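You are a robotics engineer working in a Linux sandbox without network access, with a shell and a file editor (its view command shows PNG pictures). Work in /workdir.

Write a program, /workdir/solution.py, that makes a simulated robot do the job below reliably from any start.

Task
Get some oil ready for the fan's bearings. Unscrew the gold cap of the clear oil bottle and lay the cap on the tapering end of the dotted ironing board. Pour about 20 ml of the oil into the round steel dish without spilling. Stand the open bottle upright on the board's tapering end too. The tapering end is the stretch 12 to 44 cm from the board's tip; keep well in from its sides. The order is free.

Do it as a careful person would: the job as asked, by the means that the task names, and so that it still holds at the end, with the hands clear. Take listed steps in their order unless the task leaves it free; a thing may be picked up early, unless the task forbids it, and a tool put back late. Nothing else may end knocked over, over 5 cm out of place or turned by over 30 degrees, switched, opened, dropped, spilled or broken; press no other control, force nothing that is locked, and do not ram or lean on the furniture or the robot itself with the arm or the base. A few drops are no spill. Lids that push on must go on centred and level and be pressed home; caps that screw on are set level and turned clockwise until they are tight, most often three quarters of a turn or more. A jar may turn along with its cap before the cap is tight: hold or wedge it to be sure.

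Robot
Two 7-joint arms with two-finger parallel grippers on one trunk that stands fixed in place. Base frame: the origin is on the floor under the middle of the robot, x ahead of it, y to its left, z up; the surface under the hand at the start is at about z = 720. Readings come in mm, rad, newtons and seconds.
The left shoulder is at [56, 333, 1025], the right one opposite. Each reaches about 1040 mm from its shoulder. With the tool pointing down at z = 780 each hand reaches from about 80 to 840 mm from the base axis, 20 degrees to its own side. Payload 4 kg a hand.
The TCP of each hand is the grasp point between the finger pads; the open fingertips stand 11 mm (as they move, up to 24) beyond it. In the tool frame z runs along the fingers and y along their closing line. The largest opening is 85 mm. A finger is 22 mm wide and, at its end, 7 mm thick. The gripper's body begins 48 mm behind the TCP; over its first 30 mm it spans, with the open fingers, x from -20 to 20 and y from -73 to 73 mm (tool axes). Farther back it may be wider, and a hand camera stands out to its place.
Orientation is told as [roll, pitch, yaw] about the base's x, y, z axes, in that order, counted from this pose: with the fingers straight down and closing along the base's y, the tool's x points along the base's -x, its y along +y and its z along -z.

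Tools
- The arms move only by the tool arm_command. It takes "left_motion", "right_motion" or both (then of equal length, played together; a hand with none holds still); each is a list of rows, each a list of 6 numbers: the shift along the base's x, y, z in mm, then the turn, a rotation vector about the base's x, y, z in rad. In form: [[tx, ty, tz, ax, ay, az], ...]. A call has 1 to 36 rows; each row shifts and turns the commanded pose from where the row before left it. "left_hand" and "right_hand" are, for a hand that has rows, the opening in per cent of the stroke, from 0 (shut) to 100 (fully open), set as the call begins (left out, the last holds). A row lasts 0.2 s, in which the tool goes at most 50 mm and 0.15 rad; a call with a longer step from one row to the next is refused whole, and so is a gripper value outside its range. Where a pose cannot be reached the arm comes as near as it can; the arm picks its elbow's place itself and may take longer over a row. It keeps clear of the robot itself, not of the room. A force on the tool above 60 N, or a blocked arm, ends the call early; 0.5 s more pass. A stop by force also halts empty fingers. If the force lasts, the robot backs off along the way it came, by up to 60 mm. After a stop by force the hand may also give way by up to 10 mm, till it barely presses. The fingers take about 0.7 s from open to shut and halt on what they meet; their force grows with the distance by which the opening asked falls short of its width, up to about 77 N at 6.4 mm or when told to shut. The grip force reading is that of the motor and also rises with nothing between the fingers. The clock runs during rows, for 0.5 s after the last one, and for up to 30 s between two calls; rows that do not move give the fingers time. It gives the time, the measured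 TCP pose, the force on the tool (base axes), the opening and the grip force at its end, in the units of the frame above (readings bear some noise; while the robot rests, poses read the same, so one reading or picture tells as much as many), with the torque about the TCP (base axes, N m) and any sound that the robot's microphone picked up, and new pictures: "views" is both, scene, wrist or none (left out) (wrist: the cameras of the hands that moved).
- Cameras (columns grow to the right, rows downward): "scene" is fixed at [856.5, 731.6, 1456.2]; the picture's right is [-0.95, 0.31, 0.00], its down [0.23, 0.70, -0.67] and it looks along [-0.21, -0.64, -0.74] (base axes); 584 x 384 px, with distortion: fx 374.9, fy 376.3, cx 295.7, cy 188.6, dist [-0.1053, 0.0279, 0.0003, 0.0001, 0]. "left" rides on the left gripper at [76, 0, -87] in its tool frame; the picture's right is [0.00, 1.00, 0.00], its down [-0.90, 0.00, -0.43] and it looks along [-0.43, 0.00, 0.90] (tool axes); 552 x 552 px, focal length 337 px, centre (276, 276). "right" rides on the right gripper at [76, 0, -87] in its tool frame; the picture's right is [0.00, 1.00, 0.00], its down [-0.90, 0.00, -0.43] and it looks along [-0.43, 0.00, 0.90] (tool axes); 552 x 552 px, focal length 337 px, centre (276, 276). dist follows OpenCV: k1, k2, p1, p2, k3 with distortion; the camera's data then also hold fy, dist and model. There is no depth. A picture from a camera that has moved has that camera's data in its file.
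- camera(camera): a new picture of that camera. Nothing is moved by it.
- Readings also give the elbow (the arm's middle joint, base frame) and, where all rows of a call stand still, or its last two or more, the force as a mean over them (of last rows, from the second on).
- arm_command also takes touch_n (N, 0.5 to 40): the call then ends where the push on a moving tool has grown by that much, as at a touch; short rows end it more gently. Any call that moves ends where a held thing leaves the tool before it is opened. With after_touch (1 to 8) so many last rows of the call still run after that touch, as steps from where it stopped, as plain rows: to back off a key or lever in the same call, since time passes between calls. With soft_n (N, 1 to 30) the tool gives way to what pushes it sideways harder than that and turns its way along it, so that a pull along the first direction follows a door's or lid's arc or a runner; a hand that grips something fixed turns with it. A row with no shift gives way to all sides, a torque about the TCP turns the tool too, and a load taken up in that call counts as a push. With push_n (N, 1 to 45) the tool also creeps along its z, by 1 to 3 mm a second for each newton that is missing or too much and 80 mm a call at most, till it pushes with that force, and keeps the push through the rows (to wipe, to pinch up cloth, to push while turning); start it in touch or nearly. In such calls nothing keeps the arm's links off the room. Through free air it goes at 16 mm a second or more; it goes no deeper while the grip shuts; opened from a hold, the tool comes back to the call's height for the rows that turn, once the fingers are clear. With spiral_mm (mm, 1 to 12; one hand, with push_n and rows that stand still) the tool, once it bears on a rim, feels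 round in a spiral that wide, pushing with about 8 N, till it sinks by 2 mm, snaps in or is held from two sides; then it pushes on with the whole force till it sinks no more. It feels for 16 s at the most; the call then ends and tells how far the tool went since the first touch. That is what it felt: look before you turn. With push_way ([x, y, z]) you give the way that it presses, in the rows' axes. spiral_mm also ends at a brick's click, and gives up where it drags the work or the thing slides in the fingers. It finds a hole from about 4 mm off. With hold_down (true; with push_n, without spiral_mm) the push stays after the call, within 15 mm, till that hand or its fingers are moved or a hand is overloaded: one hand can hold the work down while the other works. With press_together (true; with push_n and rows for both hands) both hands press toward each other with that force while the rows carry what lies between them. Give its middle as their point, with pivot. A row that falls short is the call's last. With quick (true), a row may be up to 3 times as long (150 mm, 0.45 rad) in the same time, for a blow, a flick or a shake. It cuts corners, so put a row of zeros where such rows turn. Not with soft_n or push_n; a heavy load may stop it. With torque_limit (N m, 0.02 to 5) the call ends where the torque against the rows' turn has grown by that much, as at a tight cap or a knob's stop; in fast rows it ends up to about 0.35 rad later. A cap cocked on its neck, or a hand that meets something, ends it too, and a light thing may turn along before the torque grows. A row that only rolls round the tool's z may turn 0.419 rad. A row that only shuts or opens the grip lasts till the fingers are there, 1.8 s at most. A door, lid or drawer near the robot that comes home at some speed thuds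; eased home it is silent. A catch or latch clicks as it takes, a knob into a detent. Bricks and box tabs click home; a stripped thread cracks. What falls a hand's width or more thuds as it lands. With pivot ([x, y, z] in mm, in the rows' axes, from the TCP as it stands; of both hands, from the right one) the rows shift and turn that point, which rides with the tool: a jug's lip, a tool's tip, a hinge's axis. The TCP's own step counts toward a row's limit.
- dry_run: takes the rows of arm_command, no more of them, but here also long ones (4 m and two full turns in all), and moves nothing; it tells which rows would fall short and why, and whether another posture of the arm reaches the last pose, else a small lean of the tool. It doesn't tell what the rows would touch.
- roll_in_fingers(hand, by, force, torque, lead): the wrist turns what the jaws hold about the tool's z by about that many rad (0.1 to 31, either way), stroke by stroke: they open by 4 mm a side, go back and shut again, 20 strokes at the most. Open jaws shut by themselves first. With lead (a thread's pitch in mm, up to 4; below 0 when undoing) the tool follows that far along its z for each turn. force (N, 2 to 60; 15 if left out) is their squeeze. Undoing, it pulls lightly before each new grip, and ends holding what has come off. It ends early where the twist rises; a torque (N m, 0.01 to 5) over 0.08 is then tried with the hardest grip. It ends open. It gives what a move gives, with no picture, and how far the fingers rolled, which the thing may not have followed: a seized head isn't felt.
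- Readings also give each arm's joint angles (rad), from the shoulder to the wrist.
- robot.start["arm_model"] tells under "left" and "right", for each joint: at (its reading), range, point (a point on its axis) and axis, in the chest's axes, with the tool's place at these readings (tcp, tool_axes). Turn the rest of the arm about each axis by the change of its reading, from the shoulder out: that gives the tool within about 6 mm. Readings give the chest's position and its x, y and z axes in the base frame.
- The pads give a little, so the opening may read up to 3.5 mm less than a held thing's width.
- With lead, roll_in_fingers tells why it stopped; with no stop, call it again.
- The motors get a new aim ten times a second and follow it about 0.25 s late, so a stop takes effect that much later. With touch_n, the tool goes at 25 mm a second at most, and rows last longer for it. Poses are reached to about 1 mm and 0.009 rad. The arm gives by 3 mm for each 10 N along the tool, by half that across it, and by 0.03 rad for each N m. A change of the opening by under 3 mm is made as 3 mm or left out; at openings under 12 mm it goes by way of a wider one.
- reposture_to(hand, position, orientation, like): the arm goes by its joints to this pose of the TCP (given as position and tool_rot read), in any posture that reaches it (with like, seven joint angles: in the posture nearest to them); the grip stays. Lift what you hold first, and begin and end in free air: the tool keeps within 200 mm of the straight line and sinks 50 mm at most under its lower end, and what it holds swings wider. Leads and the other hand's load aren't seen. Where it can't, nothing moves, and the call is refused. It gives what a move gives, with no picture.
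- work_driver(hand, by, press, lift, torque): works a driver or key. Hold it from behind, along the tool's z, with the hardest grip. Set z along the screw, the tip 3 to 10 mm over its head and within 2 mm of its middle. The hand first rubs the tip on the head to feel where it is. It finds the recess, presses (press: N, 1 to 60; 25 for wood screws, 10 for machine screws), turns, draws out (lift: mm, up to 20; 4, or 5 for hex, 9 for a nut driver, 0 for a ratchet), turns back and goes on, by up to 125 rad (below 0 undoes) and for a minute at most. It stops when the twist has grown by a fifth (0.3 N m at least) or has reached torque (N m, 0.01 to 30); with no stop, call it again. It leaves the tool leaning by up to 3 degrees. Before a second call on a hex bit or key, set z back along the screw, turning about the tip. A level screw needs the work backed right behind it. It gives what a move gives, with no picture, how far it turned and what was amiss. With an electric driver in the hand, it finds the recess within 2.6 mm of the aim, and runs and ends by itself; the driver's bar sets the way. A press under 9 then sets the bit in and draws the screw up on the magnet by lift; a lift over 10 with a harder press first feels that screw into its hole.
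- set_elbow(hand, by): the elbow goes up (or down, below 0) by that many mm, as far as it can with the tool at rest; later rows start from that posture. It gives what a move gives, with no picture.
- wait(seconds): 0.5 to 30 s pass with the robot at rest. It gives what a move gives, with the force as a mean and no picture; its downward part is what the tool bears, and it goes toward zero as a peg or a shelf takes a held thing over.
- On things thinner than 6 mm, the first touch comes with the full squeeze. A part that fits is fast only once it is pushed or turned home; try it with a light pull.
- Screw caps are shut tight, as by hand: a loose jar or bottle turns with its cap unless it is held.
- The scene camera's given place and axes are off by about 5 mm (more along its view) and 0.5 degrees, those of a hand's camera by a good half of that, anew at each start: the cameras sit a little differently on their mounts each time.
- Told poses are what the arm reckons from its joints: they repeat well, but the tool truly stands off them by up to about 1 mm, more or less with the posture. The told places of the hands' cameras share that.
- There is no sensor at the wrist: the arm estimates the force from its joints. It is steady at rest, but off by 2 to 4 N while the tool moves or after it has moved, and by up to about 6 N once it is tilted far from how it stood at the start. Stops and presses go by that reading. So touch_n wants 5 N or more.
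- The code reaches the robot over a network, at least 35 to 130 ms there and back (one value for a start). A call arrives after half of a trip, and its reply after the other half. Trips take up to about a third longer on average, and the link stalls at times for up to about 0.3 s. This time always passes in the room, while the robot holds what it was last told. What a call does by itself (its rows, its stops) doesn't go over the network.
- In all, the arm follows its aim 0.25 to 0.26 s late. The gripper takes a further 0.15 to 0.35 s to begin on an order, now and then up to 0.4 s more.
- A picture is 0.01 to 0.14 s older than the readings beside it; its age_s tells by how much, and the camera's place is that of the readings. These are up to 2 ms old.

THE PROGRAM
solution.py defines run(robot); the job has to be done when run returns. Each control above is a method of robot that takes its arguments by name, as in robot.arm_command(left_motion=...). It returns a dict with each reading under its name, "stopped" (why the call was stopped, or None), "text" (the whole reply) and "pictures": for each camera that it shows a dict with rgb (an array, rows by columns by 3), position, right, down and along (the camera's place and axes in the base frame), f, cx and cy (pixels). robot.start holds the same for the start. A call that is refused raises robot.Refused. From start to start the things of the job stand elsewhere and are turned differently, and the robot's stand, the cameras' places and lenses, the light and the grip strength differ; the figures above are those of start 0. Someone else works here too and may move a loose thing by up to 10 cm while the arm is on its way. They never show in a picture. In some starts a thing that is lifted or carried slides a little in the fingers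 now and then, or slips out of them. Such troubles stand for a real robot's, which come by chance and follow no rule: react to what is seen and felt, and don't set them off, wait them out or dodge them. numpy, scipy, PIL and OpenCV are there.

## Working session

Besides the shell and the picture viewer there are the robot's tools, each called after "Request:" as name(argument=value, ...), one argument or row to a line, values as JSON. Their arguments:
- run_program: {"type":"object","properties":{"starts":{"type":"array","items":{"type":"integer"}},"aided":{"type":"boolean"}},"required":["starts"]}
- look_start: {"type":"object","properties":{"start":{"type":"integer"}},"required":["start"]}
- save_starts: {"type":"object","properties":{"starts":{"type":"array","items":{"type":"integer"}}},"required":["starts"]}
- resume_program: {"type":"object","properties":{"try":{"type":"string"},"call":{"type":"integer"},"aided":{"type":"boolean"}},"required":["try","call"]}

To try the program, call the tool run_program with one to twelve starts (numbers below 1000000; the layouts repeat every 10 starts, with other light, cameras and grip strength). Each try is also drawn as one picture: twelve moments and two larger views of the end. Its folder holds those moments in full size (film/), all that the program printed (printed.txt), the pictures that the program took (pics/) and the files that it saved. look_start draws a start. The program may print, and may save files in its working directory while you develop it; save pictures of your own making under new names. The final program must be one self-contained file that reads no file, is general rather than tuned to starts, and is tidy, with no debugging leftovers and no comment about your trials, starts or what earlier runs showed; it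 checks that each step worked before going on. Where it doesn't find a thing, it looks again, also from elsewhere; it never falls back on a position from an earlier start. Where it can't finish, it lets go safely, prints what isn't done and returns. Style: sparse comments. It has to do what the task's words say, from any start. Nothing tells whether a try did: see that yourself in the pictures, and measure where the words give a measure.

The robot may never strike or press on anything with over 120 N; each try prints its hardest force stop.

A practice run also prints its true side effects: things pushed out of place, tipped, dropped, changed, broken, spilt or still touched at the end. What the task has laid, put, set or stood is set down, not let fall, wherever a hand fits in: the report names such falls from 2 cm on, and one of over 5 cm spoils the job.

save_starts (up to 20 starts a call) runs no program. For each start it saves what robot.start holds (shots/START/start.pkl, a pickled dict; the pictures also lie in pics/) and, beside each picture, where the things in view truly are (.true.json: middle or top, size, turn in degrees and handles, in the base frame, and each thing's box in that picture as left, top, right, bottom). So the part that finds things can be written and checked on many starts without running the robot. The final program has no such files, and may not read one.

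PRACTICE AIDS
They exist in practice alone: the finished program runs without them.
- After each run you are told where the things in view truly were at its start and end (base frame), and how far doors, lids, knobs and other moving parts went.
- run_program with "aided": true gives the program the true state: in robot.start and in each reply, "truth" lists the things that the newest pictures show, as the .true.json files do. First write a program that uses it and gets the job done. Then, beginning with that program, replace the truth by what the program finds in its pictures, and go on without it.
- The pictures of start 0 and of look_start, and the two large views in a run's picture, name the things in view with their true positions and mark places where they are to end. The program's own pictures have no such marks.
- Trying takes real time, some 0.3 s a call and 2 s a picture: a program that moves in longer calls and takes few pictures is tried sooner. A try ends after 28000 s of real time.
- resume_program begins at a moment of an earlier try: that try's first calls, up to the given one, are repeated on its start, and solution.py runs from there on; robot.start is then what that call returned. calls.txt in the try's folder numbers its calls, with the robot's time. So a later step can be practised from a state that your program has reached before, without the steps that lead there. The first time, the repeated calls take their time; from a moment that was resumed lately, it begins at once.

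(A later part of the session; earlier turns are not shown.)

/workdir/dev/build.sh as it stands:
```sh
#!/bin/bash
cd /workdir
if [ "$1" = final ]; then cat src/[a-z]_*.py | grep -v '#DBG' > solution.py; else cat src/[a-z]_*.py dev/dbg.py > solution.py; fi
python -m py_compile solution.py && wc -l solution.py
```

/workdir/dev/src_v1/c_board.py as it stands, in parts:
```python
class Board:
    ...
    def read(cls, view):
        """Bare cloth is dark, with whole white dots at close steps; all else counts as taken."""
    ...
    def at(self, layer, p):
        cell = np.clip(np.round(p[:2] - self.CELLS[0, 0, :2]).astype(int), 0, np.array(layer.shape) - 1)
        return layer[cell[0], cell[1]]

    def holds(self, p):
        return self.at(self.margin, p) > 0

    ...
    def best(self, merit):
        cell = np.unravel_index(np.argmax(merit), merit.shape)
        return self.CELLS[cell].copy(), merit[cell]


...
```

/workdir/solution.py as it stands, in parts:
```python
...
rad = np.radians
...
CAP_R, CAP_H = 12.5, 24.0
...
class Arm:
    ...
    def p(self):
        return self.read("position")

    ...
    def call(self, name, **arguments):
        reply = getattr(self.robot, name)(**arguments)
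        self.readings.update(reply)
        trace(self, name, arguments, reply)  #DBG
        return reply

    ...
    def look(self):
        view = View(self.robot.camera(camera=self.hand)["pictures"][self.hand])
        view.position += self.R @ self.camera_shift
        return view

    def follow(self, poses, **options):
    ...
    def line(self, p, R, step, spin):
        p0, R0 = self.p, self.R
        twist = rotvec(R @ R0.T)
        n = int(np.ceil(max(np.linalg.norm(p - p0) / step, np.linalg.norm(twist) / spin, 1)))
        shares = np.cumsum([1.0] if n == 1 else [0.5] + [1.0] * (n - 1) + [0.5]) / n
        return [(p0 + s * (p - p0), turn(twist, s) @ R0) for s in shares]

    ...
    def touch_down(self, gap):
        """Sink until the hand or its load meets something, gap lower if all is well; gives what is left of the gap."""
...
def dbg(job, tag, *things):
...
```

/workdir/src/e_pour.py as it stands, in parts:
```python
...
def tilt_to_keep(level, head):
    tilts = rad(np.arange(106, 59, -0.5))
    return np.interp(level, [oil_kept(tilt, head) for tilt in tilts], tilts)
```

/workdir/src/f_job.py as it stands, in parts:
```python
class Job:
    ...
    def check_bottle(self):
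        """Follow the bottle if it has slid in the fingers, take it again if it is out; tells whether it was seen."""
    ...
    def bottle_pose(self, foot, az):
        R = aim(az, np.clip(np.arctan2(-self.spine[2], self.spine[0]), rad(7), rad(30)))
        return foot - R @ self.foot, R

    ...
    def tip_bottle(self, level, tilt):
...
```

```bash
cd /workdir; cat src/c_board.py src/d_arm.py src/e_pour.py
```

```text
class Board:
    """A map of the dotted board, one cell to a millimetre."""
    XS, YS = np.arange(450.0, 1250.0), np.arange(-450.0, 800.0)
    CELLS = np.dstack([*np.meshgrid(XS, YS, indexing="ij"), np.full((len(XS), len(YS)), BOARD_Z)])

    def __init__(self, views):
        seen = [self.read(view) for view in views]
        self.free = np.any([free for free, _, _ in seen], axis=0)
        dots = np.vstack([dots for _, dots, _ in seen])
        if len(dots) < 60:
            raise Trouble("the dotted board was not found")
        self.white = np.median(np.vstack([colours for _, _, colours in seen]), axis=0)
        inside = np.zeros(self.free.shape, np.uint8)
        cv2.fillConvexPoly(inside, cv2.convexHull(dots[:, ::-1].round().astype(np.int32)), 1)
        self.margin = self.room(cv2.dilate(inside, disc(DOT_PITCH / 3)))
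        widest = np.argwhere(self.margin > 0.95 * self.margin.max()).mean(axis=0)
        far = np.linalg.norm(dots - widest, axis=1)
        end = dots[far > far.max() - DOT_PITCH].mean(axis=0)
        self.axis = np.r_[unit(widest - end), 0.0]
        self.tip = self.CELLS[0, 0] + np.r_[end, 0.0] - self.axis * DOT_PITCH
        offsets = self.CELLS - self.tip
        self.along, self.across = offsets @ self.axis, offsets @ np.cross(UP, self.axis)
        self.across -= self.across[(self.margin > 0) & (self.along > 120) & (self.along < 440)].mean()

    @classmethod
    def read(cls, view):
        """Bare cloth is dark, with whole white dots at close steps; all else counts as taken."""
        rgb = view.sample(view.rgb, cls.CELLS)
        clear = view.sample(view.clear, cls.CELLS) > 0.99
        grey = cv2.GaussianBlur(rgb.mean(axis=2), (0, 0), 0.8)
        ground = cv2.morphologyEx(grey, cv2.MORPH_OPEN, disc(DOT_R + 5))
        bright = clear & (grey > 1.75 * ground + 12)
        count, labels, stats, centres = cv2.connectedComponentsWithStats(bright.astype(np.uint8))
        w, h, area = stats[:, 2:].T
        round_ = (area > 100) & (area < 290) & (np.maximum(w, h) < 23) & (np.minimum(w, h) > 10) & (area > 0.66 * w * h)
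        dots = centres[round_][:, ::-1]
        spots = np.zeros(grey.shape, np.uint8)
        spots[tuple(dots.round().astype(int).T)] = 1
        patches, _ = ndimage.label(cv2.dilate(spots, disc(0.6 * DOT_PITCH)))
        patch = patches[tuple(dots.round().astype(int).T)]
        dots = dots[np.bincount(patch)[patch] >= 12] if len(dots) else dots
        if len(dots) < 12:
            return np.zeros(grey.shape, bool), np.empty((0, 2)), np.empty((0, 3))
        cells = tuple(dots.round().astype(int).T)
        spots[:] = 0
        spots[cells] = 1
        to_dot = cls.room(1 - spots)
        between = (to_dot > DOT_R + 4) & (to_dot < 0.6 * DOT_PITCH) & clear
        smooth = cv2.GaussianBlur(rgb, (0, 0), 1.5)
        cloth = np.median(smooth[between], axis=0)
        shade = smooth.sum(axis=2) / cloth.sum()
        tint = np.abs(smooth - shade[..., None] * cloth).max(axis=2)
        odd = (to_dot > DOT_R + 5) & ((shade > 1.75) | (tint > 0.16 * cloth.mean()))
        odd |= bright & (to_dot > DOT_R + 4)
        odd = cv2.dilate(odd.astype(np.uint8), disc(3)) > 0
        return clear & (to_dot < 0.77 * DOT_PITCH) & ~odd, dots, rgb[cells]

    def update(self, view):
        self.free = np.where(view.sample(view.clear, self.CELLS) > 0.99, self.read(view)[0], self.free)

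    @staticmethod
    def room(mask):
        return cv2.distanceTransform(mask.astype(np.uint8), cv2.DIST_L2, cv2.DIST_MASK_PRECISE)

    def at(self, layer, p):
        cell = np.clip(np.round(p[:2] - self.CELLS[0, 0, :2]).astype(int), 0, np.array(layer.shape) - 1)
        return layer[cell[0], cell[1]]

    def holds(self, p):
        return self.at(self.margin, p) > 0

    def distance(self, p):
        return np.linalg.norm(self.CELLS[..., :2] - p[:2], axis=2)

    def depth_in_end(self):
        """How far each cell lies inside the middle strip of the tapering end."""
        return np.minimum.reduce([self.along - 120, 440 - self.along, 85 - np.abs(self.across), self.margin - 35])

    def best(self, merit):
        cell = np.unravel_index(np.argmax(merit), merit.shape)
        return self.CELLS[cell].copy(), merit[cell]


def find_dish(view, board, near=None, reach=130.0):
    """Middle of the dish and a score up to 1: pale and colourless within the rim, with an edge all round."""
    rgb = cv2.GaussianBlur(view.rgb / board.white.astype(np.float32), (0, 0), 0.8)
    grey = rgb.mean(axis=2)
    sparse = board.CELLS[::8, ::8]
    on_cloth = (board.margin[::8, ::8] > 10) & (view.sample(view.clear, sparse) > 0.99)
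    if on_cloth.sum() < 20:
        return near, 0.0
    cloth = np.percentile(view.sample(grey, sparse)[on_cloth], 20)
    steel = np.clip((grey / cloth - 1.3) / 0.45, 0, 1) * (np.abs(rgb[..., 0] - rgb[..., 1]) < 0.16 * grey)
    layers = np.dstack([steel * view.clear, grey / cloth * view.clear, view.clear]).astype(np.float32)
    colours = np.dstack([rgb, view.clear])
    ways = circle(1.0)
    within = np.vstack([circle(DISH_R - 4, DISH_H, n=36), circle(28, DISH_H, n=24), circle(12, DISH_H, n=8)])

    def scores(centres, gap):
        filled, shine, seen = view.sample(layers, centres[:, None] + within).mean(axis=1).T
        foot = centres[:, None] + ways * DISH_FOOT_R
        foot += (view.position - foot) * DISH_H / (view.position[2] - BOARD_Z)
        edge = np.maximum(((foot - centres[:, None]) * ways).sum(axis=2), DISH_R)
        rim = centres[:, None] + UP * DISH_H
        inner = view.sample(colours, rim + (DISH_R - gap) * ways)
        outer = view.sample(colours, rim + (edge[..., None] + gap) * ways)
        both = (inner[..., 3] > 0.99) & (outer[..., 3] > 0.99)
        contrast = np.abs(inner - outer)[..., :3].max(axis=2) / (inner[..., :3].mean(axis=2) + 0.01)
        framed = (np.minimum(contrast / 0.3, 1) * both).sum(axis=1) / (both.sum(axis=1) + 2)
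        seen += 1e-3
        return (both.mean(axis=1) > 0.28) * (filled / seen) ** 2 * framed * np.clip(shine / seen - 1.3, 0, 1)

    places = (board.margin[::4, ::4] > 22) & (board.along[::4, ::4] < 650)
    if near is not None:
        places &= board.distance(near)[::4, ::4] < reach
    centres = board.CELLS[::4, ::4][places]
    if not len(centres):
        return near, 0.0
    rough = scores(centres, 4.0)
    centres = centres[np.argmax(rough)] + np.mgrid[-5:6, -5:6, 0:1].reshape(3, -1).T
    fine = scores(centres, 2.5)
    return centres[fine > fine.max() - 0.01].mean(axis=0), max(fine.max(), rough.max())


class Arm:
    WRIST, NEAREST, FARTHEST = 309.0, 340.0, 718.0

    def __init__(self, robot, readings, hand):
        self.robot, self.readings, self.hand = robot, readings, hand
        model = robot.start["arm_model"][hand]
        chest = np.array(robot.start["chest axes"], float).T
        origin = np.array(robot.start["chest position"], float)
        self.zero = np.array(model["at"])
        self.low, self.high = np.array(model["range"]).T
        self.points = np.array(model["point"]) @ chest.T + origin
        self.axes = np.array([unit(chest @ axis) for axis in model["axis"]])
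        self.tcp = chest @ model["tcp"] + origin
        self.tool = Rotation.from_matrix(chest @ np.array(model["tool_axes"]).T).as_matrix()
        self.shoulder = self.points[1]
        self.camera_shift = np.zeros(3)

    def read(self, name):
        return np.array(self.readings[f"{self.hand}_{name}"], float)

    @property
    def p(self):
        return self.read("position")

    @property
    def R(self):
        return Rotation.from_euler("xyz", self.read("tool_rot")).as_matrix() @ TOOL_DOWN

    def holds(self, width):
        """Whether the fingers bear on a thing of that width; a grip that has gone slack gets a moment to take up."""
        if abs(self.read("width") - width) < 4.5 and self.read("grasp_force") < 8:
            self.rest(1.5)
        return abs(self.read("width") - width) < 4.5 and self.read("grasp_force") > 8

    def forward(self, q):
        """Tool pose, and the elbow's angle round the shoulder-wrist line (0 on top, below 0 to the right)."""
        R, t, points = np.eye(3), np.zeros(3), []
        for point, axis, angle in zip(self.points, self.axes, q - self.zero):
            points.append(R @ point + t)
            R = R @ turn(axis, angle)
            t = points[-1] - R @ point
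        line, elbow = unit(points[5] - points[1]), points[3] - points[1]
        left = unit(np.cross(UP, line))
        return R @ self.tcp + t, R @ self.tool, np.arctan2(elbow @ left, elbow @ np.cross(line, left))

    def solve(self, p, R, seed, swivel):
        def residual(q):
            tp, tR, now = self.forward(q)
            return np.r_[tp - p, 300 * cv2.Rodrigues(tR @ R.T)[0].ravel(), 30 * (now - swivel)]
        low, high = self.low + 0.05, self.high - 0.05
        fit = least_squares(residual, np.clip(seed, low + 1e-3, high - 1e-3), bounds=(low, high), max_nfev=80)
        return fit.x if np.linalg.norm(fit.fun) < 3 else None

    def spare_reach(self, p, R):
        span = np.linalg.norm(p - self.WRIST * R[:, 2] - self.shoulder, axis=-1)
        return np.minimum(span - self.NEAREST, self.FARTHEST - span)

    def bearing(self, p):
        return np.arctan2(p[1] - self.shoulder[1], p[0] - self.shoulder[0])

    def call(self, name, **arguments):
        reply = getattr(self.robot, name)(**arguments)
        self.readings.update(reply)
        trace(self, name, arguments, reply)  #DBG
        return reply

    def rest(self, seconds):
        self.call("wait", seconds=seconds)

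    def look(self):
        view = View(self.robot.camera(camera=self.hand)["pictures"][self.hand])
        view.position += self.R @ self.camera_shift
        return view

    def follow(self, poses, **options):
        rows = [np.r_[p1 - p0, rotvec(R1 @ R0.T)].tolist()
                for (p0, R0), (p1, R1) in zip([(self.p, self.R)] + poses, poses)]
        for first in range(0, len(rows), 36):
            stopped = self.call("arm_command", **{self.hand + "_motion": rows[first:first + 36]}, **options)["stopped"]
            if stopped:
                return stopped
        return None

    def line(self, p, R, step, spin):
        p0, R0 = self.p, self.R
        twist = rotvec(R @ R0.T)
        n = int(np.ceil(max(np.linalg.norm(p - p0) / step, np.linalg.norm(twist) / spin, 1)))
        shares = np.cumsum([1.0] if n == 1 else [0.5] + [1.0] * (n - 1) + [0.5]) / n
        return [(p0 + s * (p - p0), turn(twist, s) @ R0) for s in shares]

    def move(self, p, R=None, step=30.0, spin=0.1):
        R = self.R if R is None else R
        for _ in range(2):
            stopped = self.follow(self.line(p, R, step, spin))
            if np.linalg.norm(self.p - p) < 5 and np.linalg.norm(rotvec(R @ self.R.T)) < 0.04:
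                return
            print("move short", self.hand, p, self.p, stopped, self.read("joint angles"))  #DBG
        raise Trouble(f"the {self.hand} hand did not get to {p.round()}: {stopped}")

    def touch_down(self, gap):
        """Sink until the hand or its load meets something, gap lower if all is well; gives what is left of the gap."""
        floor = self.p - gap * UP
        for _ in range(3):
            start = self.p[2]
            stopped = self.follow(self.line(floor - 12 * UP, self.R, 2.0, 0.1), touch_n=6)
            if not stopped or self.p[2] < floor[2] + 3 or self.p[2] > start - 2:
                break
        return self.p[2] - floor[2]

    def open_to(self, width):
        self.call("arm_command", **{self.hand + "_motion": [[0.0] * 6], self.hand + "_hand": min(width / 0.85, 100)})

    def take_posture(self, q):
        p, R, _ = self.forward(np.array(q, float))
        self.repose(p, R, q)

    def change_posture(self, p, R, seed, swivel):
        q = self.solve(p, R, np.array(seed, float), swivel)
        if q is None:
            raise Trouble(f"the {self.hand} arm has no posture for {p.round()}")
        self.repose(p, R, q)

    def repose(self, p, R, q):
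        angles = Rotation.from_matrix(R @ TOOL_DOWN).as_euler("xyz")
        reply = self.call("reposture_to", hand=self.hand, position=p.tolist(), orientation=angles.tolist(),
                          like=[float(angle) for angle in q])
        if np.linalg.norm(self.p - p) > 15:
            raise Trouble(f"the {self.hand} arm could not change its posture: {reply['stopped']}")


def oil_kept(tilt, head):
    """Upright level of the oil that stays in the tilted bottle when it stands head over the lip."""
    heights = np.arange(2.5, BOTTLE_H, 1.0)
    radii = np.interp(heights, [96, 103, 110], [OIL_R, 15.5, 8.3])
    surface = BOTTLE_H * np.cos(tilt) - radii[-1] * np.sin(tilt) + head
    chord = np.clip((surface - heights * np.cos(tilt)) / (radii * np.sin(tilt)), -1, 1)
    areas = radii ** 2 * (np.arccos(-chord) + chord * np.sqrt(1 - chord ** 2))
    return areas.sum() / (np.pi * OIL_R ** 2)




def tilt_to_keep(level, head):
    tilts = rad(np.arange(106, 59, -0.5))
    return np.interp(level, [oil_kept(tilt, head) for tilt in tilts], tilts)
```

```bash
cd /workdir; cat src/f_job.py
```

```text
class Job:
    DOSE = 20.0
    HEAD = 5.9                              # how high the oil stands over the lip when it has ceased to run
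    BOTTLE_DIP, CAP_DIP = rad(12), rad(48)
    GRASP_AT, GRASP_DEPTH, CARRY = 68.0, 6.0, 45.0
    HOLD_AZ, CAP_AZ = rad(-45), rad(70)
    RIGHT_REST = np.array([600.0, -250.0, 980.0])

    def __init__(self, robot):
        readings = dict(robot.start)
        self.left, self.right = Arm(robot, readings, "left"), Arm(robot, readings, "right")
        self.troubles = (Trouble, robot.Refused)
        self.board = self.dish = self.cap = self.home = None
        self.capped = True
        self.slide = 0.0                    # how far the bottle's top has moved in the fingers since it was taken
        self.foot = self.spine = None       # of the bottle, in the left tool's axes

    def run(self):
        done = {"cap unscrewed": self.attempt(self.open_bottle)}
        done["cap laid"] = done["cap unscrewed"] and self.attempt(self.lay_cap)
        done["right hand clear"] = self.attempt(self.withdraw_right)
        done["oil poured"] = done["cap unscrewed"] and done["right hand clear"] and self.attempt(self.pour)
        done["bottle stood"] = self.foot is not None and self.attempt(self.stand_bottle)
        done["left hand clear"] = self.attempt(self.withdraw_left)
        if not all(done.values()):
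            print("Not done:", ", ".join(name for name in done if not done[name]))

    def attempt(self, step):
        try:
            step()
        except self.troubles as trouble:
            print("Trouble:", trouble)
            return False
        return True

    # Looking round

    def survey(self):
        left, right = self.left, self.right
        right.move(np.array([540.0, -380.0, 1060.0]))
        right.change_posture(np.array([560.0, -360.0, 1020.0]), aim(rad(60), rad(90)),
                             [-0.3, 0.5, -0.5, 1.3, 0.3, 1.3, 0.8], -0.3)
        # The fan stands by the left shoulder: the elbow goes over it and then stays on the inside.
        q = left.read("joint angles")
        q[1] = 0.15
        left.take_posture(q)
        left.take_posture([0.9, 0.15, 0.8, 1.4, -0.3, 0.9, 0.3])
        left.change_posture(np.array([600.0, 290.0, 1087.0]), aim(0, rad(59)), left.read("joint angles"), -0.9)
        views = [left.look()]
        for place in ([600, 50, 1087], [640, 170, 1040], [640, 330, 1040]):
            left.move(np.array(place, float))
            views.append(left.look())
            self.board = Board(views)
            self.dish, score = max((find_dish(view, self.board) for view in views), key=lambda found: found[1])
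            if score > 0.6:
                break
        else:
            raise Trouble("the dish was not found")
        caps = [find_cap(view, CAP_AT, self.board.holds) for view in views]
        left.change_posture(np.array([790.0, 120.0, 980.0]), aim(rad(-12), self.BOTTLE_DIP),
                            [1.0, 1.1, 1.1, 1.8, 0.1, -0.8, -1.0], -0.9)
        caps.append(find_cap(left.look(), CAP_AT, self.board.holds))
        caps = [cap for cap in caps if cap is not None]
        dbg(self, "survey", self.board.tip, self.dish, round(score, 2), caps)  #DBG
        return at_height(caps[-1], 0) if caps else self.search_bottle(None)

    def see_standing_bottle(self, near):
        view = self.left.look()
        if self.capped:
            top = find_cap(view, CAP_AT, self.board.holds)
        else:
            top, _ = find_collar(view, near + COLLAR_AT * UP) or (None, None)
        return None if top is None else at_height(top, 0)

    def search_bottle(self, near):
        left = self.left
        left.move(np.r_[left.p[:2], 980.0])
        for x, y, az, dip in [(760, 120, -12, 30), (640, 120, 15, 40), (640, 0, -10, 40), (720, 60, -35, 30),
                              (760, 200, 15, 30)]:
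            left.move(np.array([x, y, 1000.0]), aim(rad(az), rad(dip)))
            foot = self.see_standing_bottle(near)
            dbg(self, "SEARCH", foot)  #DBG
            if foot is not None:
                return foot
        raise Trouble("the bottle was not found")

    def overlook(self, middle=None):
        """The right hand's view of the tapering end, or of another place."""
        right = self.right
        middle = self.board.tip + 280 * self.board.axis if middle is None else middle
        az = right.bearing(middle)
        right.move(at_height(middle - 200 * heading(az), 215), aim(az, self.CAP_DIP))
        view = right.look()
        view.hide(right.p + circle(22, 15, right.R[:, 2]))
        self.board.update(view)
        return view

    def review_end(self):
        view = self.overlook()
        dish, score = find_dish(view, self.board, self.dish)
        dbg(self, "overlook" if np.linalg.norm(dish - self.dish) < 15 and score > 0.55 else "DISH", dish, self.dish, round(score, 2))  #DBG
        if score > 0.55:
            self.dish = dish
        return view

    def room(self):
        """How far each cell of the board is from its edge and from all that lies on it."""
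        board = self.board
        limits = [board.room(board.free), board.margin, board.distance(self.dish) - DISH_R - 3]
        if self.cap is not None:
            limits.append(board.distance(self.cap) - CAP_R - 15)
        return np.minimum.reduce(limits)

    # The bottle in the left hand

    def grasp_pose(self, foot, az):
        return foot + self.GRASP_AT * UP - self.GRASP_DEPTH * heading(az), aim(az, self.BOTTLE_DIP)

    def approach_az(self, foot):
        """From the shoulder's side, or turned so far that the wrist is not cramped."""
        for az in self.left.bearing(foot) + rad(np.arange(0, 60, 5)):
            p, R = self.grasp_pose(foot, az)
            wrist = p - (85 + Arm.WRIST) * R[:, 2] - self.left.shoulder
            if np.linalg.norm(wrist[:2]) > Arm.NEAREST:
                break
        return az

    def take_bottle(self, foot):
        left = self.left
        for _ in range(6):
            az = self.approach_az(foot)
            left.open_to(85)
            p, R = self.grasp_pose(foot, az)
            for back, up in [(85, 125), (85, 65), (80, 0), (55, 0), (30, 0), (0, 0)]:
                left.move(p - back * R[:, 2] + up * UP, R, step=20 + up / 10)
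                seen = self.see_standing_bottle(foot)
                dbg(self, "approach", back, seen, foot) if seen is None or np.linalg.norm(seen - foot) > 8 else None  #DBG
                if seen is None and not back:
                    continue
                if seen is None or np.linalg.norm(seen - foot) > (25 if up else 10):
                    break
                foot = seen
                p, R = self.grasp_pose(foot, az)
            else:
                if self.grip_bottle():
                    return
                left.open_to(85)
            self.back_off(max(80 - back, 0))
            foot = self.search_bottle(foot) if seen is None else seen
        raise Trouble("the bottle could not be taken")

    def back_off(self, distance):
        left = self.left
        left.move(left.p - distance * left.R[:, 2], step=15)
        left.move(np.r_[left.p[:2], max(left.p[2], 930.0)])

    def grip_bottle(self):
        """Shut on the standing bottle, whose known height and centring also true up the camera."""
        left = self.left
        left.open_to(30)
        if not left.holds(2 * BOTTLE_R):
            return False
        p, R = left.p, left.R
        self.foot, self.spine = R.T @ (at_height(p + self.GRASP_DEPTH * unit(R[:, 2] * [1, 1, 0]), 0) - p), R.T @ UP
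        self.slide = 0.0
        seen = self.see_held_bottle()
        if seen is not None:
            foot = seen[0] + self.marker_at() * (seen[1] - self.spine)
            shift = self.spine * (self.spine @ (self.foot - foot)) - foot * [0, 1, 0]
            left.camera_shift += shift
            self.foot = foot + shift
        dbg(self, "GRIP UNSEEN" if seen is None else "gripped", left.camera_shift, self.foot)  #DBG
        return True

    def marker_at(self):
        return CAP_AT if self.capped else COLLAR_AT

    def see_held_bottle(self):
        """Foot and axis of the bottle in the tool's axes."""
        p, R = self.left.p, self.left.R
        expected = p + R @ (self.foot + self.marker_at() * self.spine)
        for _ in range(2):
            seen = (find_held_cap if self.capped else find_collar)(self.left.look(), expected, R @ self.spine, R[:, 1])
            if seen is not None:
                return R.T @ (seen[0] - self.marker_at() * seen[1] - p), R.T @ seen[1]
        return None

    def check_bottle(self):
        """Follow the bottle if it has slid in the fingers, take it again if it is out; tells whether it was seen."""
        left = self.left
        if not left.holds(2 * BOTTLE_R):
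            dbg(self, "LOST")  #DBG
            foot = at_height(self.bottle_foot(), 0)
            left.open_to(85)
            self.back_off(80)
            self.take_bottle(foot)
        seen = self.see_held_bottle()
        if seen is None:
            dbg(self, "UNSEEN")  #DBG
            return False
        moved = seen[0] - self.foot + self.marker_at() * (seen[1] - self.spine)
        if np.linalg.norm(moved[[0, 2]]) > 2.2 or np.linalg.norm(seen[1] - self.spine) > rad(2.5):
            dbg(self, "SLID", moved, np.degrees(seen[1][2] - self.spine[2]).round(1))  #DBG
            self.foot, self.spine = seen
            self.slide += np.linalg.norm(moved)
        return True

    def bottle_pose(self, foot, az):
        R = aim(az, np.clip(np.arctan2(-self.spine[2], self.spine[0]), rad(7), rad(30)))
        return foot - R @ self.foot, R

    def bottle_foot(self):
        return self.left.p + self.left.R @ self.foot

    def left_az(self):
        return np.arctan2(*self.left.R[1::-1, 2])

    def shift_bottle(self, foot, az, step):
        stopped = self.left.follow(self.left.line(*self.bottle_pose(foot, az), step, 0.08))
        dbg(self, "STOPPED", stopped) if stopped else None  #DBG
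        self.check_bottle()

    def carry_bottle(self, place, az):
        """Bring the bottle over a place in stretches; where it slides far, stand it down and take it afresh."""
        for _ in range(30):
            foot = self.bottle_foot()
            way, twist = at_height(place, self.CARRY) - foot, az - self.left_az()
            if self.slide > 12:
                self.rest_bottle()
                self.release_bottle()
                self.retake_bottle()
            elif way[2] > 10:
                self.shift_bottle(at_height(foot, self.CARRY), self.left_az(), 10)
            elif np.linalg.norm(way) > 4 or abs(twist) > 0.03:
                share = 1 / np.ceil(max(np.linalg.norm(way), 1) / 170)
                self.shift_bottle(foot + share * way, az - (1 - share) * twist, 22)
            else:
                return
        raise Trouble("the bottle could not be carried")

    def rest_bottle(self):
        """Bring the bottle down on the nearest bare cloth."""
        board = self.board
        for _ in range(4):
            foot = self.bottle_foot()
            place, _ = board.best(np.minimum(self.room(), 30) - 0.15 * board.distance(foot))
            if np.linalg.norm((place - foot)[:2]) > 5:
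                self.shift_bottle(at_height(foot, 38), self.left_az(), 10)
                self.shift_bottle(at_height(place, 38), self.left_az(), 20)
            if self.lower_bottle():
                return
        raise Trouble("no place was found for the bottle")

    def lower_bottle(self):
        """Tells whether the bottle has met the board; if not, its place counts as taken."""
        left = self.left
        for _ in range(3):
            foot = self.bottle_foot()
            left.follow(left.line(*self.bottle_pose(at_height(foot, max(foot[2] - BOARD_Z, 4)), self.left_az()), 10, 0.05))
            gap = left.touch_down(self.bottle_foot()[2] - BOARD_Z)
            if not self.check_bottle() and gap > 4:
                self.foot, self.slide = self.foot - gap * self.spine, self.slide + gap
            dbg(self, "set down" if abs(gap) < 4 else "GAP", round(gap, 1), self.bottle_foot(), left.read("ft_force"))  #DBG
            if gap > -10:
                break
        if self.bottle_foot()[2] < BOARD_Z + 7:
            return True
        self.board.free &= self.board.distance(self.bottle_foot()) > BOTTLE_R
        return False

    def set_bottle_down(self, choose):
        for _ in range(3):
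            self.carry_bottle(*choose())
            if self.lower_bottle():
                return
        raise Trouble("the bottle did not meet the board")

    def release_bottle(self):
        self.left.open_to(46)
        self.left.open_to(62)
        self.spine = self.left.R.T @ UP
        seen = self.see_held_bottle()
        if seen is not None:
            self.foot = seen[0] + self.marker_at() * (seen[1] - self.spine)

    def retake_bottle(self):
        foot = at_height(self.bottle_foot(), 0)
        self.left.move(*self.grasp_pose(foot, self.left_az()), step=8, spin=0.04)
        if not self.grip_bottle():
            self.left.open_to(85)
            self.back_off(80)
            self.take_bottle(foot)

    def work_place(self):
        """Where the right hand can stand straight over the cap."""
        board = self.board
        room = self.room()
        spare = self.right.spare_reach(board.CELLS + (CAP_AT + 45) * UP, TOOL_DOWN)
        merit = np.minimum.reduce([room, board.margin - 10, 45 + 3 * spare, np.full(room.shape, 55.0)])
        place, best = board.best(merit - 0.01 * board.along)
        dbg(self, "work place", place, round(best, 1))  #DBG
        return place, self.HOLD_AZ

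    def home_place(self):
        """Well inside the tapering end, clear of the rest, with bare cloth behind for the oil to show against."""
        board = self.board
        room = self.room()
        merit = np.minimum.reduce([board.depth_in_end(), room + 5, board.distance(self.dish) - DISH_R - 15])
        merit = np.minimum(merit, 45) + 0.05 * merit + 0.3 * np.minimum(np.roll(room, -45, axis=0), 30)
        place, best = board.best(merit)
        if self.home is None or board.at(merit, self.home) < best - 8:
            self.home = place
        dbg(self, "home", self.home, round(best, 1))  #DBG
        return self.home, self.left.bearing(self.home)

    def make_way(self):
        self.carry_bottle(self.board.tip + 55 * self.board.axis, rad(20))

    def stand_bottle(self):
        left = self.left
        if left.holds(2 * BOTTLE_R):
            self.bring_upright()
            self.set_bottle_down(self.home_place)
            self.release_bottle()
        foot = at_height(self.bottle_foot(), 0)
        left.open_to(75)
        left.move(left.p - 60 * left.R[:, 2], step=15)
        foot = self.see_standing_bottle(foot)
        dbg(self, "left", foot)  #DBG
        if foot is None or self.board.at(self.board.depth_in_end(), foot) < 0:
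            raise Trouble("the bottle was not seen standing on the tapering end")

    def bring_upright(self):
        left = self.left
        if (left.R @ self.spine)[2] < 0.9:
            left.move(np.r_[left.p[:2], BOARD_Z + self.GRASP_AT + self.CARRY + 10],
                      aim(self.left_az(), self.BOTTLE_DIP), spin=0.06)

    def withdraw_left(self):
        left = self.left
        if left.holds(2 * BOTTLE_R):
            self.rest_bottle()
        if left.read("width") < 70:
            left.open_to(75)
            self.back_off(60)
        self.back_off(20)

    # The cap

    def open_bottle(self):
        bottle = self.survey()
        self.take_bottle(bottle)
        self.board.free |= (self.board.distance(bottle) < 35) | (self.board.distance(self.bottle_foot()) < 35)
        self.set_bottle_down(self.work_place)
        if self.slide:
            self.release_bottle()
            self.retake_bottle()
        self.unscrew(self.sight_cap())
        self.take_loose_cap()

    def sight_cap(self):
        """Find the cap's axis from several sides, so that the camera's own offset drops out."""
        right = self.right
        cap = self.bottle_foot() + CAP_AT * UP
        right.move(cap + [-40, -110, 70], aim(rad(10), rad(90)), spin=0.14)
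        rows, seen = [], []
        for az in rad([0, 125, 60, 30, 95, 60]):
            right.move(cap + 45 * UP, aim(az, rad(90)), spin=0.14)
            found = find_cap(right.look(), CAP_AT, lambda centre: np.linalg.norm(centre - cap) < 30)
            if found is not None:
                rows.append(np.hstack([np.eye(2), -right.R[:2, :2]]))
                seen.append(found)
            if len(seen) == 3:
                break
        else:
            raise Trouble("the right hand could not see the cap")
        x = np.linalg.lstsq(np.vstack(rows), np.array(seen)[:, :2].ravel(), rcond=None)[0]
        right.camera_shift += [x[2], x[3], np.mean(seen, axis=0)[2] - BOARD_Z - CAP_AT]
        shift = self.left.R.T @ (at_height(x, CAP_AT) - cap)
        dbg(self, "sight", x, right.camera_shift, shift, (np.vstack(rows) @ x - np.array(seen)[:, :2].ravel()))  #DBG
        self.left.camera_shift += shift
        self.foot = self.foot + shift
        return at_height(x, CAP_AT)

    def unscrew(self, cap):
        right = self.right
        right.move(cap + 45 * UP, aim(rad(60), rad(90)), spin=0.14)
        right.open_to(42)
        right.move(cap + 10 * UP, step=10)
        for _ in range(4):
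            reply = right.call("roll_in_fingers", hand="right", by=-6.5, force=30, lead=-3, torque=1.0)
            dbg(self, "roll", reply["stopped"], right.p - cap, right.read("width"), right.read("grasp_force"))  #DBG
            if right.holds(2 * CAP_R):
                return
        raise Trouble("the cap does not come off")

    def cap_pose(self, cap, az):
        return cap + 10 * UP - 7 * heading(az), aim(az, self.CAP_DIP)

    def take_loose_cap(self):
        """Leave the loose cap on the neck and take it again at a slant, with which the hand reaches farther."""
        left, right = self.left, self.right
        right.touch_down(6)
        right.open_to(42)
        right.move(right.p + 45 * UP, step=15)
        neck = self.bottle_foot() + (CAP_AT + 3) * UP
        for _ in range(4):
            view = left.look()
            seen = find_held_cap(view, neck, UP, left.R[:, 1])
            on_neck = seen is not None and np.linalg.norm(seen[0] - neck) < 16
            if not on_neck and find_collar(view, self.bottle_foot() + COLLAR_AT * UP) is not None:
                dbg(self, "NO CAP ON NECK")  #DBG
                break
            p, R = self.cap_pose(seen[0] if on_neck else neck, self.CAP_AZ)
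            right.move(p - 45 * R[:, 2] + 10 * UP, aim(self.CAP_AZ, np.arcsin(-right.R[2, 2])), spin=0.14)
            right.move(p - 45 * R[:, 2], R)
            right.move(p, R, step=10)
            right.open_to(19)
            if not right.holds(2 * CAP_R):
                right.open_to(42)
            right.move(p + 35 * UP, step=8)
            right.look()  #DBG
            dbg(self, "cap up" if seen is not None and right.read("width") < 27 else "CAP UP", seen, right.read("width"), right.read("grasp_force"))  #DBG
            if right.holds(2 * CAP_R):
                break
            right.open_to(42)
        else:
            raise Trouble("the loose cap could not be taken")
        self.capped = False
        right.move(right.p + [-30, -100, 10])
        self.check_bottle()

    def cap_place(self):
        board, right = self.board, self.right
        az = right.bearing(board.tip + 380 * board.axis)
        spare = right.spare_reach(*self.cap_pose(board.CELLS + CAP_H / 2 * UP, az))
        merit = np.minimum.reduce([board.depth_in_end(), self.room() - 5, 40 + 2 * spare,
                                   board.distance(self.dish) - DISH_R - 20])
        place, best = board.best(np.minimum(merit, 45) + 0.02 * board.along)
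        dbg(self, "cap place", place, round(best, 1))  #DBG
        return place, az

    def put_cap_down(self, place, az):
        """Tells whether the cap was in the fingers all the way down."""
        right = self.right
        p, R = self.cap_pose(at_height(place, CAP_H / 2), az)
        right.move(p + 60 * UP, R)
        right.move(p + 32 * UP, R, step=15)
        gap = right.touch_down(30)
        dbg(self, "cap down" if abs(gap) < 4 else "CAP GAP", round(gap, 1), right.read("width"))  #DBG
        held = right.holds(2 * CAP_R)
        right.open_to(42)
        right.move(right.p + 50 * UP - 25 * heading(az), step=15)
        return held

    def search_cap(self):
        board = self.board
        for along, side in [(280, 0), (520, 0), (620, 100), (430, 100), (430, -100)]:
            middle = board.tip + along * board.axis - side * np.cross(UP, board.axis)
            cap = find_loose_cap(self.overlook(middle), board.holds)
            dbg(self, "CAP SEARCH", cap)  #DBG
            if cap is not None:
                return cap
        raise Trouble("the cap was not found")

    def pick_cap_up(self, cap):
        right = self.right
        az = right.bearing(cap)
        right.open_to(52)
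        for back, up in [(60, 60), (40, 10)]:
            p, R = self.cap_pose(cap, az)
            right.move(p - back * R[:, 2] + up * UP, R)
            cap = find_loose_cap(right.look(), lambda centre: np.linalg.norm(centre - cap) < 30)
            if cap is None:
                return
        p, R = self.cap_pose(cap, az)
        right.follow(right.line(p + 2 * UP, R, 4, 0.1), touch_n=8)
        right.open_to(19)
        right.move(right.p + 60 * UP, step=15)
        self.board.free |= self.board.distance(cap) < 25
        self.cap = None

    def lay_cap(self):
        right, board = self.right, self.board
        self.make_way()
        self.review_end()
        for _ in range(5):
            if right.holds(2 * CAP_R):
                place, az = self.cap_place()
                laid = self.put_cap_down(place, az)
                self.cap = find_loose_cap(self.review_end(), board.holds)
                dbg(self, "cap laid", self.cap)  #DBG
                if laid and self.cap is not None and board.at(board.depth_in_end(), self.cap) > 10:
                    return
            self.pick_cap_up(self.search_cap())
        raise Trouble("the cap does not lie on the tapering end")

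    def withdraw_right(self):
        right = self.right
        if self.foot is None:
            return
        if right.holds(2 * CAP_R) and not self.capped:
            self.put_cap_down(*self.cap_place())
        if right.read("width") < 35:
            right.open_to(42)
        right.move(np.r_[right.p[:2], max(right.p[2], 920.0)])
        right.move(self.RIGHT_REST)

    # The oil

    def gauge(self):
        """Let the bottle stand free on the tapering end and read its level."""
        left = self.left
        self.set_bottle_down(self.home_place)
        self.release_bottle()
        p, foot, readings = left.p, self.bottle_foot(), []
        for back, up in [(0, 0), (0, 0), (12, 0), (0, 15), (25, 0), (12, 15)]:
            if readings or back or up:
                left.move(p - back * left.R[:, 2] + up * UP, step=8)
            view = left.look()
            collar = find_collar(view, foot + COLLAR_AT * UP)
            if collar is not None:
                readings.append(read_level(view, collar[0] - COLLAR_AT * UP, self.board.white))
                dbg(self, "level" if readings[-1][1] > 0.025 else "LEVEL", np.round(readings[-1], 3).tolist(), collar[0], rec(self, view, collar[0] - COLLAR_AT * UP))  #DBG
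                if readings[-1][1] > 0.025:
                    break
        self.foot = left.R.T @ (foot - left.p)
        if not readings:
            raise Trouble("the oil's level could not be read")
        levels, clearness = np.array(readings).T
        agree = np.abs(levels - levels[:, None]) < 2
        return np.median(levels[agree[np.argmax(agree @ clearness)]])

    def pour_pose(self, az, roll):
        R = aim(az, self.BOTTLE_DIP, -roll)
        spine, mouth = R @ self.spine, R @ (self.foot + BOTTLE_H * self.spine)
        p = self.dish - 12 * heading(az + np.pi / 2) - mouth
        lowest = (R @ self.foot)[2] - BOTTLE_R * np.hypot(*spine[:2])
        p[2] = BOARD_Z + max(91 - mouth[2], self.CARRY - lowest, 88)
        return p, R

    def roll_for(self, tilt):
        rolls = rad(np.arange(20, 150, 2))
        return np.interp(tilt, [np.arccos((aim(0, self.BOTTLE_DIP, -roll) @ self.spine)[2]) for roll in rolls], rolls)

    def sweep(self, az, start, end, step):
        rolls = np.linspace(start, end, int(np.ceil(abs(end - start) / rad(step))) + 1)[1:]
        stopped = self.left.follow([self.pour_pose(az, roll) for roll in rolls])
        if stopped:
            raise Trouble(f"the pouring hand was stopped: {stopped}")

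    def aim_at_dish(self, tilt):
        """Lean the bottle over the dish, not yet so far that it runs, and see that the dish is still there."""
        left = self.left
        for _ in range(5):
            az = left.bearing(self.dish - [0, 77, 0]) + rad(3)
            p, R = self.pour_pose(az, 0.0)
            self.carry_bottle(p + R @ self.foot, az)
            left.move(*self.pour_pose(az, 0.0))
            self.sweep(az, 0.0, self.roll_for(tilt), 5)
            view = left.look()
            view.hide(left.p + (self.foot + np.vstack([circle(21, 0, self.spine), circle(21, 135, self.spine)])) @ left.R.T)
            dish, score = find_dish(view, self.board, self.dish)
            dbg(self, "dish at pour" if score > 0.55 and np.linalg.norm(dish - self.dish) < 12 else "DISH AT POUR", dish - self.dish, round(score, 2))  #DBG
            if score > 0.55 and np.linalg.norm(dish - self.dish) < 12:
                self.dish = (self.dish + dish) / 2
                return az
            self.sweep(az, self.roll_for(tilt), 0.0, 5)
            if score > 0.55:
                self.dish = dish
            else:
                self.make_way()
                self.review_end()
                self.right.move(self.RIGHT_REST)
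        raise Trouble("the dish was not seen under the bottle")

    def tip_bottle(self, level, tilt):
        left = self.left
        onset = tilt_to_keep(level, 0.0) - rad(1.5)
        lean = min(rad(72), onset - rad(6))
        az = self.aim_at_dish(lean)
        ready, slow, full = self.roll_for(lean), self.roll_for(min(onset, tilt - rad(3))), self.roll_for(tilt)
        self.sweep(az, ready, slow, 3)
        self.sweep(az, slow, full - rad(0.8), 0.5)
        self.sweep(az, full - rad(0.8), full, 0.4)
        left.rest(5.0)
        reached = np.arccos((left.R @ self.spine)[2])
        self.sweep(az, full, ready, 3)
        left.rest(1.0)
        self.sweep(az, ready, 0.0, 5)
        self.check_bottle()
        return reached

    def pour(self):
        first = level = self.gauge()
        goal = first - self.DOSE / ML_PER_MM
        tilt = tilt_to_keep(max(goal + 0.5, 4.0), self.HEAD)
        for _ in range(6):
            self.retake_bottle()
            reached = self.tip_bottle(level, tilt)
            level = self.gauge()
            poured = (first - level) * ML_PER_MM
            dbg(self, "poured", np.degrees([tilt, reached]).round(2), round(first, 1), round(poured, 1))  #DBG
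            if poured > self.DOSE - 2.0:
                return
            tilt = reached + max(tilt_to_keep(goal, self.HEAD) - tilt_to_keep(level, self.HEAD), rad(0.5))
        raise Trouble(f"only {poured:.0f} ml came out")


def run(robot):
    Job(robot).run()
```

```bash
cd /workdir; ls runs | tail -30; for d in $(ls -d runs/01[6-9]*); do echo $d; ls $d | head -30 | tr '\n' ' '; echo; done; cat dev/dbg.py
```

```text
013_start22
013_start23
013_start24
013_start25
013_start26
013_start27
013_start28
014_start30
014_start31
015_start41
016_start44
016_start47
017_start50
017_start51
017_start53
018_start32
018_start33
018_start34
018_start35
018_start36
018_start37
018_start39
019_start40
019_start42
019_start43
019_start45
019_start46
019_start48
019_start49
019_start52
runs/016_start44
calls.txt film film.png levels.pkl log.txt pics printed.txt solution.py trace.txt 
runs/016_start47
calls.txt film film.png levels.pkl log.txt pics printed.txt solution.py trace.txt 
runs/017_start50
calls.txt cwd.txt film film.png levels.pkl log.txt pics printed.txt solution.py trace.txt 
runs/017_start51
calls.txt cwd.txt film film.png levels.pkl log.txt pics printed.txt solution.py trace.txt 
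runs/017_start53
calls.txt cwd.txt film film.png levels.pkl log.txt pics printed.txt solution.py trace.txt 
runs/018_start32
calls.txt film film.png levels.pkl log.txt pics printed.txt solution.py trace.txt 
runs/018_start33
calls.txt film film.png levels.pkl log.txt pics printed.txt solution.py trace.txt 
runs/018_start34
calls.txt film film.png levels.pkl log.txt pics printed.txt solution.py trace.txt 
runs/018_start35
calls.txt film film.png levels.pkl log.txt pics printed.txt solution.py trace.txt 
runs/018_start36
calls.txt film film.png log.txt pics printed.txt solution.py trace.txt 
runs/018_start37
calls.txt film film.png levels.pkl log.txt pics printed.txt solution.py trace.txt 
runs/018_start39
calls.txt film film.png levels.pkl log.txt pics printed.txt solution.py trace.txt 
runs/019_start40
calls.txt film film.png levels.pkl log.txt pics printed.txt solution.py trace.txt 
runs/019_start42
calls.txt film film.png levels.pkl log.txt pics printed.txt solution.py trace.txt 
runs/019_start43
calls.txt film film.png levels.pkl log.txt pics printed.txt solution.py trace.txt 
runs/019_start45
calls.txt film film.png levels.pkl log.txt pics printed.txt solution.py trace.txt 
runs/019_start46
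calls.txt film film.png levels.pkl log.txt pics printed.txt solution.py trace.txt 
runs/019_start48
calls.txt film film.png levels.pkl log.txt pics printed.txt solution.py trace.txt 
runs/019_start49
calls.txt film film.png levels.pkl log.txt pics printed.txt solution.py trace.txt 
runs/019_start52
calls.txt film film.png levels.pkl log.txt pics printed.txt solution.py trace.txt 


np.set_printoptions(precision=1, suppress=True, linewidth=250)
LOG = []


def dbg(job, tag, *things):
    L = job.left
    q = L.read("joint angles")
    line = "%5.1f %s " % (L.readings["time_s"], tag) + " ".join(str(t) for t in things if t is not None) + " sw%.1f" % L.forward(q)[2]
    open("log.txt", "a").write(line + "\n")
    if tag.isupper() or tag in ("poured", "approach"):
        print(line)


def rec(job, view, foot):
    import pickle
    LOG.append(dict(rgb=view.rgb.astype("u1"), position=view.position, right=view.axes[0], down=view.axes[1], along=view.axes[2], f=view.f, cx=276, cy=276,
                    foot=foot, white=job.board.white))
    pickle.dump(LOG, open("levels.pkl", "wb"))


def trace(arm, name, args, reply):
    r = arm.readings
    line = "%6.1f %s %s n=%d p=%s w=%s g=%s F=%s %s" % (r["time_s"], arm.hand[0], name[:6], len(args.get(arm.hand + "_motion", [])), r[arm.hand + "_position"], r[arm.hand + "_width"],
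            r[arm.hand + "_grasp_force"], r[arm.hand + "_ft_force"], reply["stopped"] or "")
    for t in reply.get("truth") or []:
        if t["name"] in ("oil bottle", "oil bottle cap"):
            hand = "left" if t["name"] == "oil bottle" else "right"
            R = Rotation.from_euler("xyz", r[hand + "_tool_rot"]).as_matrix() @ TOOL_DOWN
            line += " | %s %s tilt %s rel %s" % (t["name"][-3:], t["centre"], t["tilt"], (np.array(t["centre"]) - r[hand + "_position"]) @ R)
    line += " ".join(l for l in reply["text"].split("\n") if "sound" in l or "heard" in l)
    open("trace.txt", "a").write(line + "\n")
```

```bash
cd /workdir; for d in runs/01[6-9]*; do echo "$d: $(grep poured $d/log.txt | sed 's/ sw.*//' | tr '\n' ';')"; done
```

```text
runs/016_start44: 238.2 poured [97. 97.] 32.6 18.6;
runs/016_start47: 222.4 poured [96.5 96.3] 34.5 18.5;
runs/017_start50: 275.6 poured [96.8 96.8] 32.5 19.9;
runs/017_start51: 266.5 poured [96.1 96. ] 34.8 19.9;
runs/017_start53: 245.5 poured [96.2 96. ] 34.4 19.2;
runs/018_start32: 217.6 poured [96.5 96.6] 33.5 19.8;
runs/018_start33: 213.5 poured [96.4 96.3] 33.6 20.4;
runs/018_start34: 245.6 poured [96.7 96.7] 32.7 20.6;
runs/018_start35: 219.5 poured [96.5 96.4] 33.3 19.7;
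runs/018_start36: 
runs/018_start37: 213.2 poured [97.  97.1] 31.8 21.8;
runs/018_start39: 306.9 poured [97.  97.2] 31.8 20.8;
runs/019_start40: 232.3 poured [96.7 96.8] 32.8 18.7;
runs/019_start42: 219.9 poured [96.7 96.8] 32.8 19.6;
runs/019_start43: 219.7 poured [96.5 96.5] 33.6 18.7;
runs/019_start45: 216.9 poured [97.2 97.5] 31.0 21.2;
runs/019_start46: 210.1 poured [96.6 96.8] 33.0 20.7;
runs/019_start48: 209.8 poured [96.6 96.8] 33.1 21.8;
runs/019_start49: 223.6 poured [96.6 96.7] 33.1 16.5;268.0 poured [97.6 97.6] 33.1 23.0;
runs/019_start52: 227.5 poured [96.7 97.1] 32.6 22.1;
```

```bash
cd /workdir; rm -rf dev/src_v2; cp -r src dev/src_v2
python - <<'EOF'
import re
def sub(path, old, new, n=1):
    s = open(path).read()
    assert s.count(old) == n, (path, old, s.count(old))
    open(path, "w").write(s.replace(old, new))

J = "src/f_job.py"
sub("src/c_board.py", """        cell = np.unravel_index(np.argmax(merit), merit.shape)
        return self.CELLS[cell].copy(), merit[cell]
""", """        return self.CELLS[np.unravel_index(np.argmax(merit), merit.shape)].copy()
""")
sub(J, "place, _ = board.best(", "place = board.best(")
sub(J, """        place, best = board.best(merit - 0.01 * board.along)
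        dbg(self, "work place", place, round(best, 1))  #DBG
        return place, self.HOLD_AZ
""", """        return board.best(merit - 0.01 * board.along), self.HOLD_AZ
""")
sub(J, """        place, best = board.best(merit)
        if self.home is None or board.at(merit, self.home) < best - 8:
            self.home = place
        dbg(self, "home", self.home, round(best, 1))  #DBG
""", """        if self.home is None or board.at(merit, self.home) < merit.max() - 8:
            self.home = board.best(merit)
        dbg(self, "home", self.home, round(merit.max(), 1))  #DBG
""")
sub(J, """        place, best = board.best(np.minimum(merit, 45) + 0.02 * board.along)
        dbg(self, "cap place", place, round(best, 1))  #DBG
        return place, az
""", """        return board.best(np.minimum(merit, 45) + 0.02 * board.along), az
""")
sub(J, """        stopped = self.left.follow(self.left.line(*self.bottle_pose(foot, az), step, 0.08))
        dbg(self, "STOPPED", stopped) if stopped else None  #DBG
""", """        self.left.follow(self.left.line(*self.bottle_pose(foot, az), step, 0.08))
""")
sub(J, """            reply = right.call("roll_in_fingers", hand="right", by=-6.5, force=30, lead=-3, torque=1.0)
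            dbg(self, "roll", reply["stopped"], right.p - cap, right.read("width"), right.read("grasp_force"))  #DBG
""", """            right.call("roll_in_fingers", hand="right", by=-6.5, force=30, lead=-3, torque=1.0)
            dbg(self, "roll", right.p - cap, right.read("width"), right.read("grasp_force"))  #DBG
""")
sub(J, """        gap = right.touch_down(30)
        dbg(self, "cap down" if abs(gap) < 4 else "CAP GAP", round(gap, 1), right.read("width"))  #DBG
        held = right.holds(2 * CAP_R)
""", """        gap = right.touch_down(30)
        dbg(self, "cap down" if abs(gap) < 4 else "CAP GAP", round(gap, 1), right.read("width"))  #DBG
        held = right.holds(2 * CAP_R)
""")
sub(J, """        reached = np.arccos((left.R @ self.spine)[2])
""", "")
sub(J, """        self.check_bottle()
        return reached
""", """        self.check_bottle()
""")
sub(J, """            reached = self.tip_bottle(level, tilt)
""", """            self.tip_bottle(level, tilt)
""")
sub(J, """np.degrees([tilt, reached]).round(2)""", """np.degrees(tilt).round(2)""")
sub(J, """            if poured > self.DOSE - 2.0:
                return
            tilt = reached + max(tilt_to_keep(goal, self.HEAD) - tilt_to_keep(level, self.HEAD), rad(0.5))
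""", """            if poured > self.DOSE - 2.5:
                print(f"Poured {poured:.1f} ml")
                return
            tilt += max(0.55 * (tilt_to_keep(goal, self.HEAD) - tilt_to_keep(level, self.HEAD)), rad(0.3))
""")
sub("src/e_pour.py", "\n\n\n\n\ndef tilt_to_keep", "\n\n\ndef tilt_to_keep")
EOF
dev/build.sh final; python -m pyflakes solution.py 2>&1 | head; python -m pycodestyle --max-line-length=125 solution.py 2>&1 | head -20; grep -n '^class \|^def ' solution.py; awk 'length>120' solution.py | wc -l
```

```text
1092 solution.py
python3.13: No module named pyflakes
python3.13: No module named pycodestyle
25:class Trouble(Exception):
29:def unit(v):
33:def turn(axis, angle):
37:def rotvec(R):
41:def heading(az):
45:def at_height(p, height):
49:def aim(az, dip, roll=0.0):
56:def circle(radius, height=0.0, axis=UP, n=48):
62:def disc(radius):
66:class View:
103:def fit_outline(view, outline, shape, guess):
114:def outline_of(mask, zoom, corner):
122:def cap_shape(centre, axis=UP):
127:def cap_outlines(view):
156:def find_cap(view, height, accept):
174:def find_loose_cap(view, accept):
189:def find_held_cap(view, expected, axis, lean_axis):
197:def collar_shape(centre, axis):
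201:def find_collar(view, expected, axis=UP, lean_axis=np.zeros(3)):
226:def read_level(view, foot, white):
245:class Board:
327:def find_dish(view, board, near=None, reach=130.0):
368:class Arm:
496:def oil_kept(tilt, head):
506:def tilt_to_keep(level, head):
511:class Job:
1091:def run(robot):
2
```

```bash
cd /workdir
python - <<'EOF'
def sub(path, old, new, n=1):
    s = open(path).read()
    assert s.count(old) == n, (path, old, s.count(old))
    open(path, "w").write(s.replace(old, new))
J = "src/f_job.py"
sub(J, """        gap = right.touch_down(30)
        dbg(self, "cap down" if abs(gap) < 4 else "CAP GAP", round(gap, 1), right.read("width"))  #DBG
""", """        right.touch_down(30)
        dbg(self, "cap down" if abs(right.p[2] - p[2] - 2) < 4 else "CAP GAP", round(right.p[2] - p[2] - 2, 1), right.read("width"))  #DBG
""")
sub(J, """            right.look()  #DBG
""", "")
EOF
dev/build.sh final
python - <<'EOF'
import ast, re
src = open('/workdir/solution.py').read()
tree = ast.parse(src)
# unused locals
for fn in ast.walk(tree):
    if isinstance(fn, ast.FunctionDef):
        st = {n.id for n in ast.walk(fn) if isinstance(n, ast.Name) and isinstance(n.ctx, ast.Store)}
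        st |= {a.arg for a in fn.args.args}
        ld = {n.id for n in ast.walk(fn) if isinstance(n, ast.Name) and isinstance(n.ctx, ast.Load)}
        if st - ld - {'_'}: print(fn.name, st - ld - {'_'})
# names used once
for name in set(re.findall(r'def (\w+)', src)) | set(re.findall(r'\b([A-Z][A-Z_]{2,})\b', src)):
    if len(re.findall(r'\b%s\b' % name, src)) < 2: print('once', name)
L = src.split('\n')
for i, l in enumerate(L):
    if re.match(r'(class|def) ', l) and (L[i-1] or L[i-2] or not L[i-3]): print('spacing', i+1, l)
    if len(l) > 120: print('long', i+1, l)
    if l.rstrip() != l: print('trail', i+1)
print(repr(src[-80:]))
EOF
grep -n '#' solution.py
```

```text
1092 solution.py
read {'count', 'labels'}
once CHAIN_APPROX_NONE
once DIST_MASK_PRECISE
once RETR_EXTERNAL
once MORPH_ELLIPSE
once MORPH_TOPHAT
long 760             left.follow(left.line(*self.bottle_pose(at_height(foot, max(foot[2] - BOARD_Z, 4)), self.left_az()), 10, 0.05))
long 1046             view.hide(left.p + (self.foot + np.vstack([circle(21, 0, self.spine), circle(21, 135, self.spine)])) @ left.R.T)
'rouble(f"only {poured:.0f} ml came out")\n\n\ndef run(robot):\n    Job(robot).run()\n'
21:CAP_AT, COLLAR_AT = 124.0, 107.3        # heights above the bottle's foot
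513:    HEAD = 5.9                              # how high the oil stands over the lip when it has ceased to run
525:        self.slide = 0.0                    # how far the bottle's top has moved in the fingers since it was taken
526:        self.foot = self.spine = None       # of the bottle, in the left tool's axes
546:    # Looking round
553:        # The fan stands by the left shoulder: the elbow goes over it and then stays on the inside.
621:    # The bottle in the left hand
843:    # The cap
994:    # The oil
```

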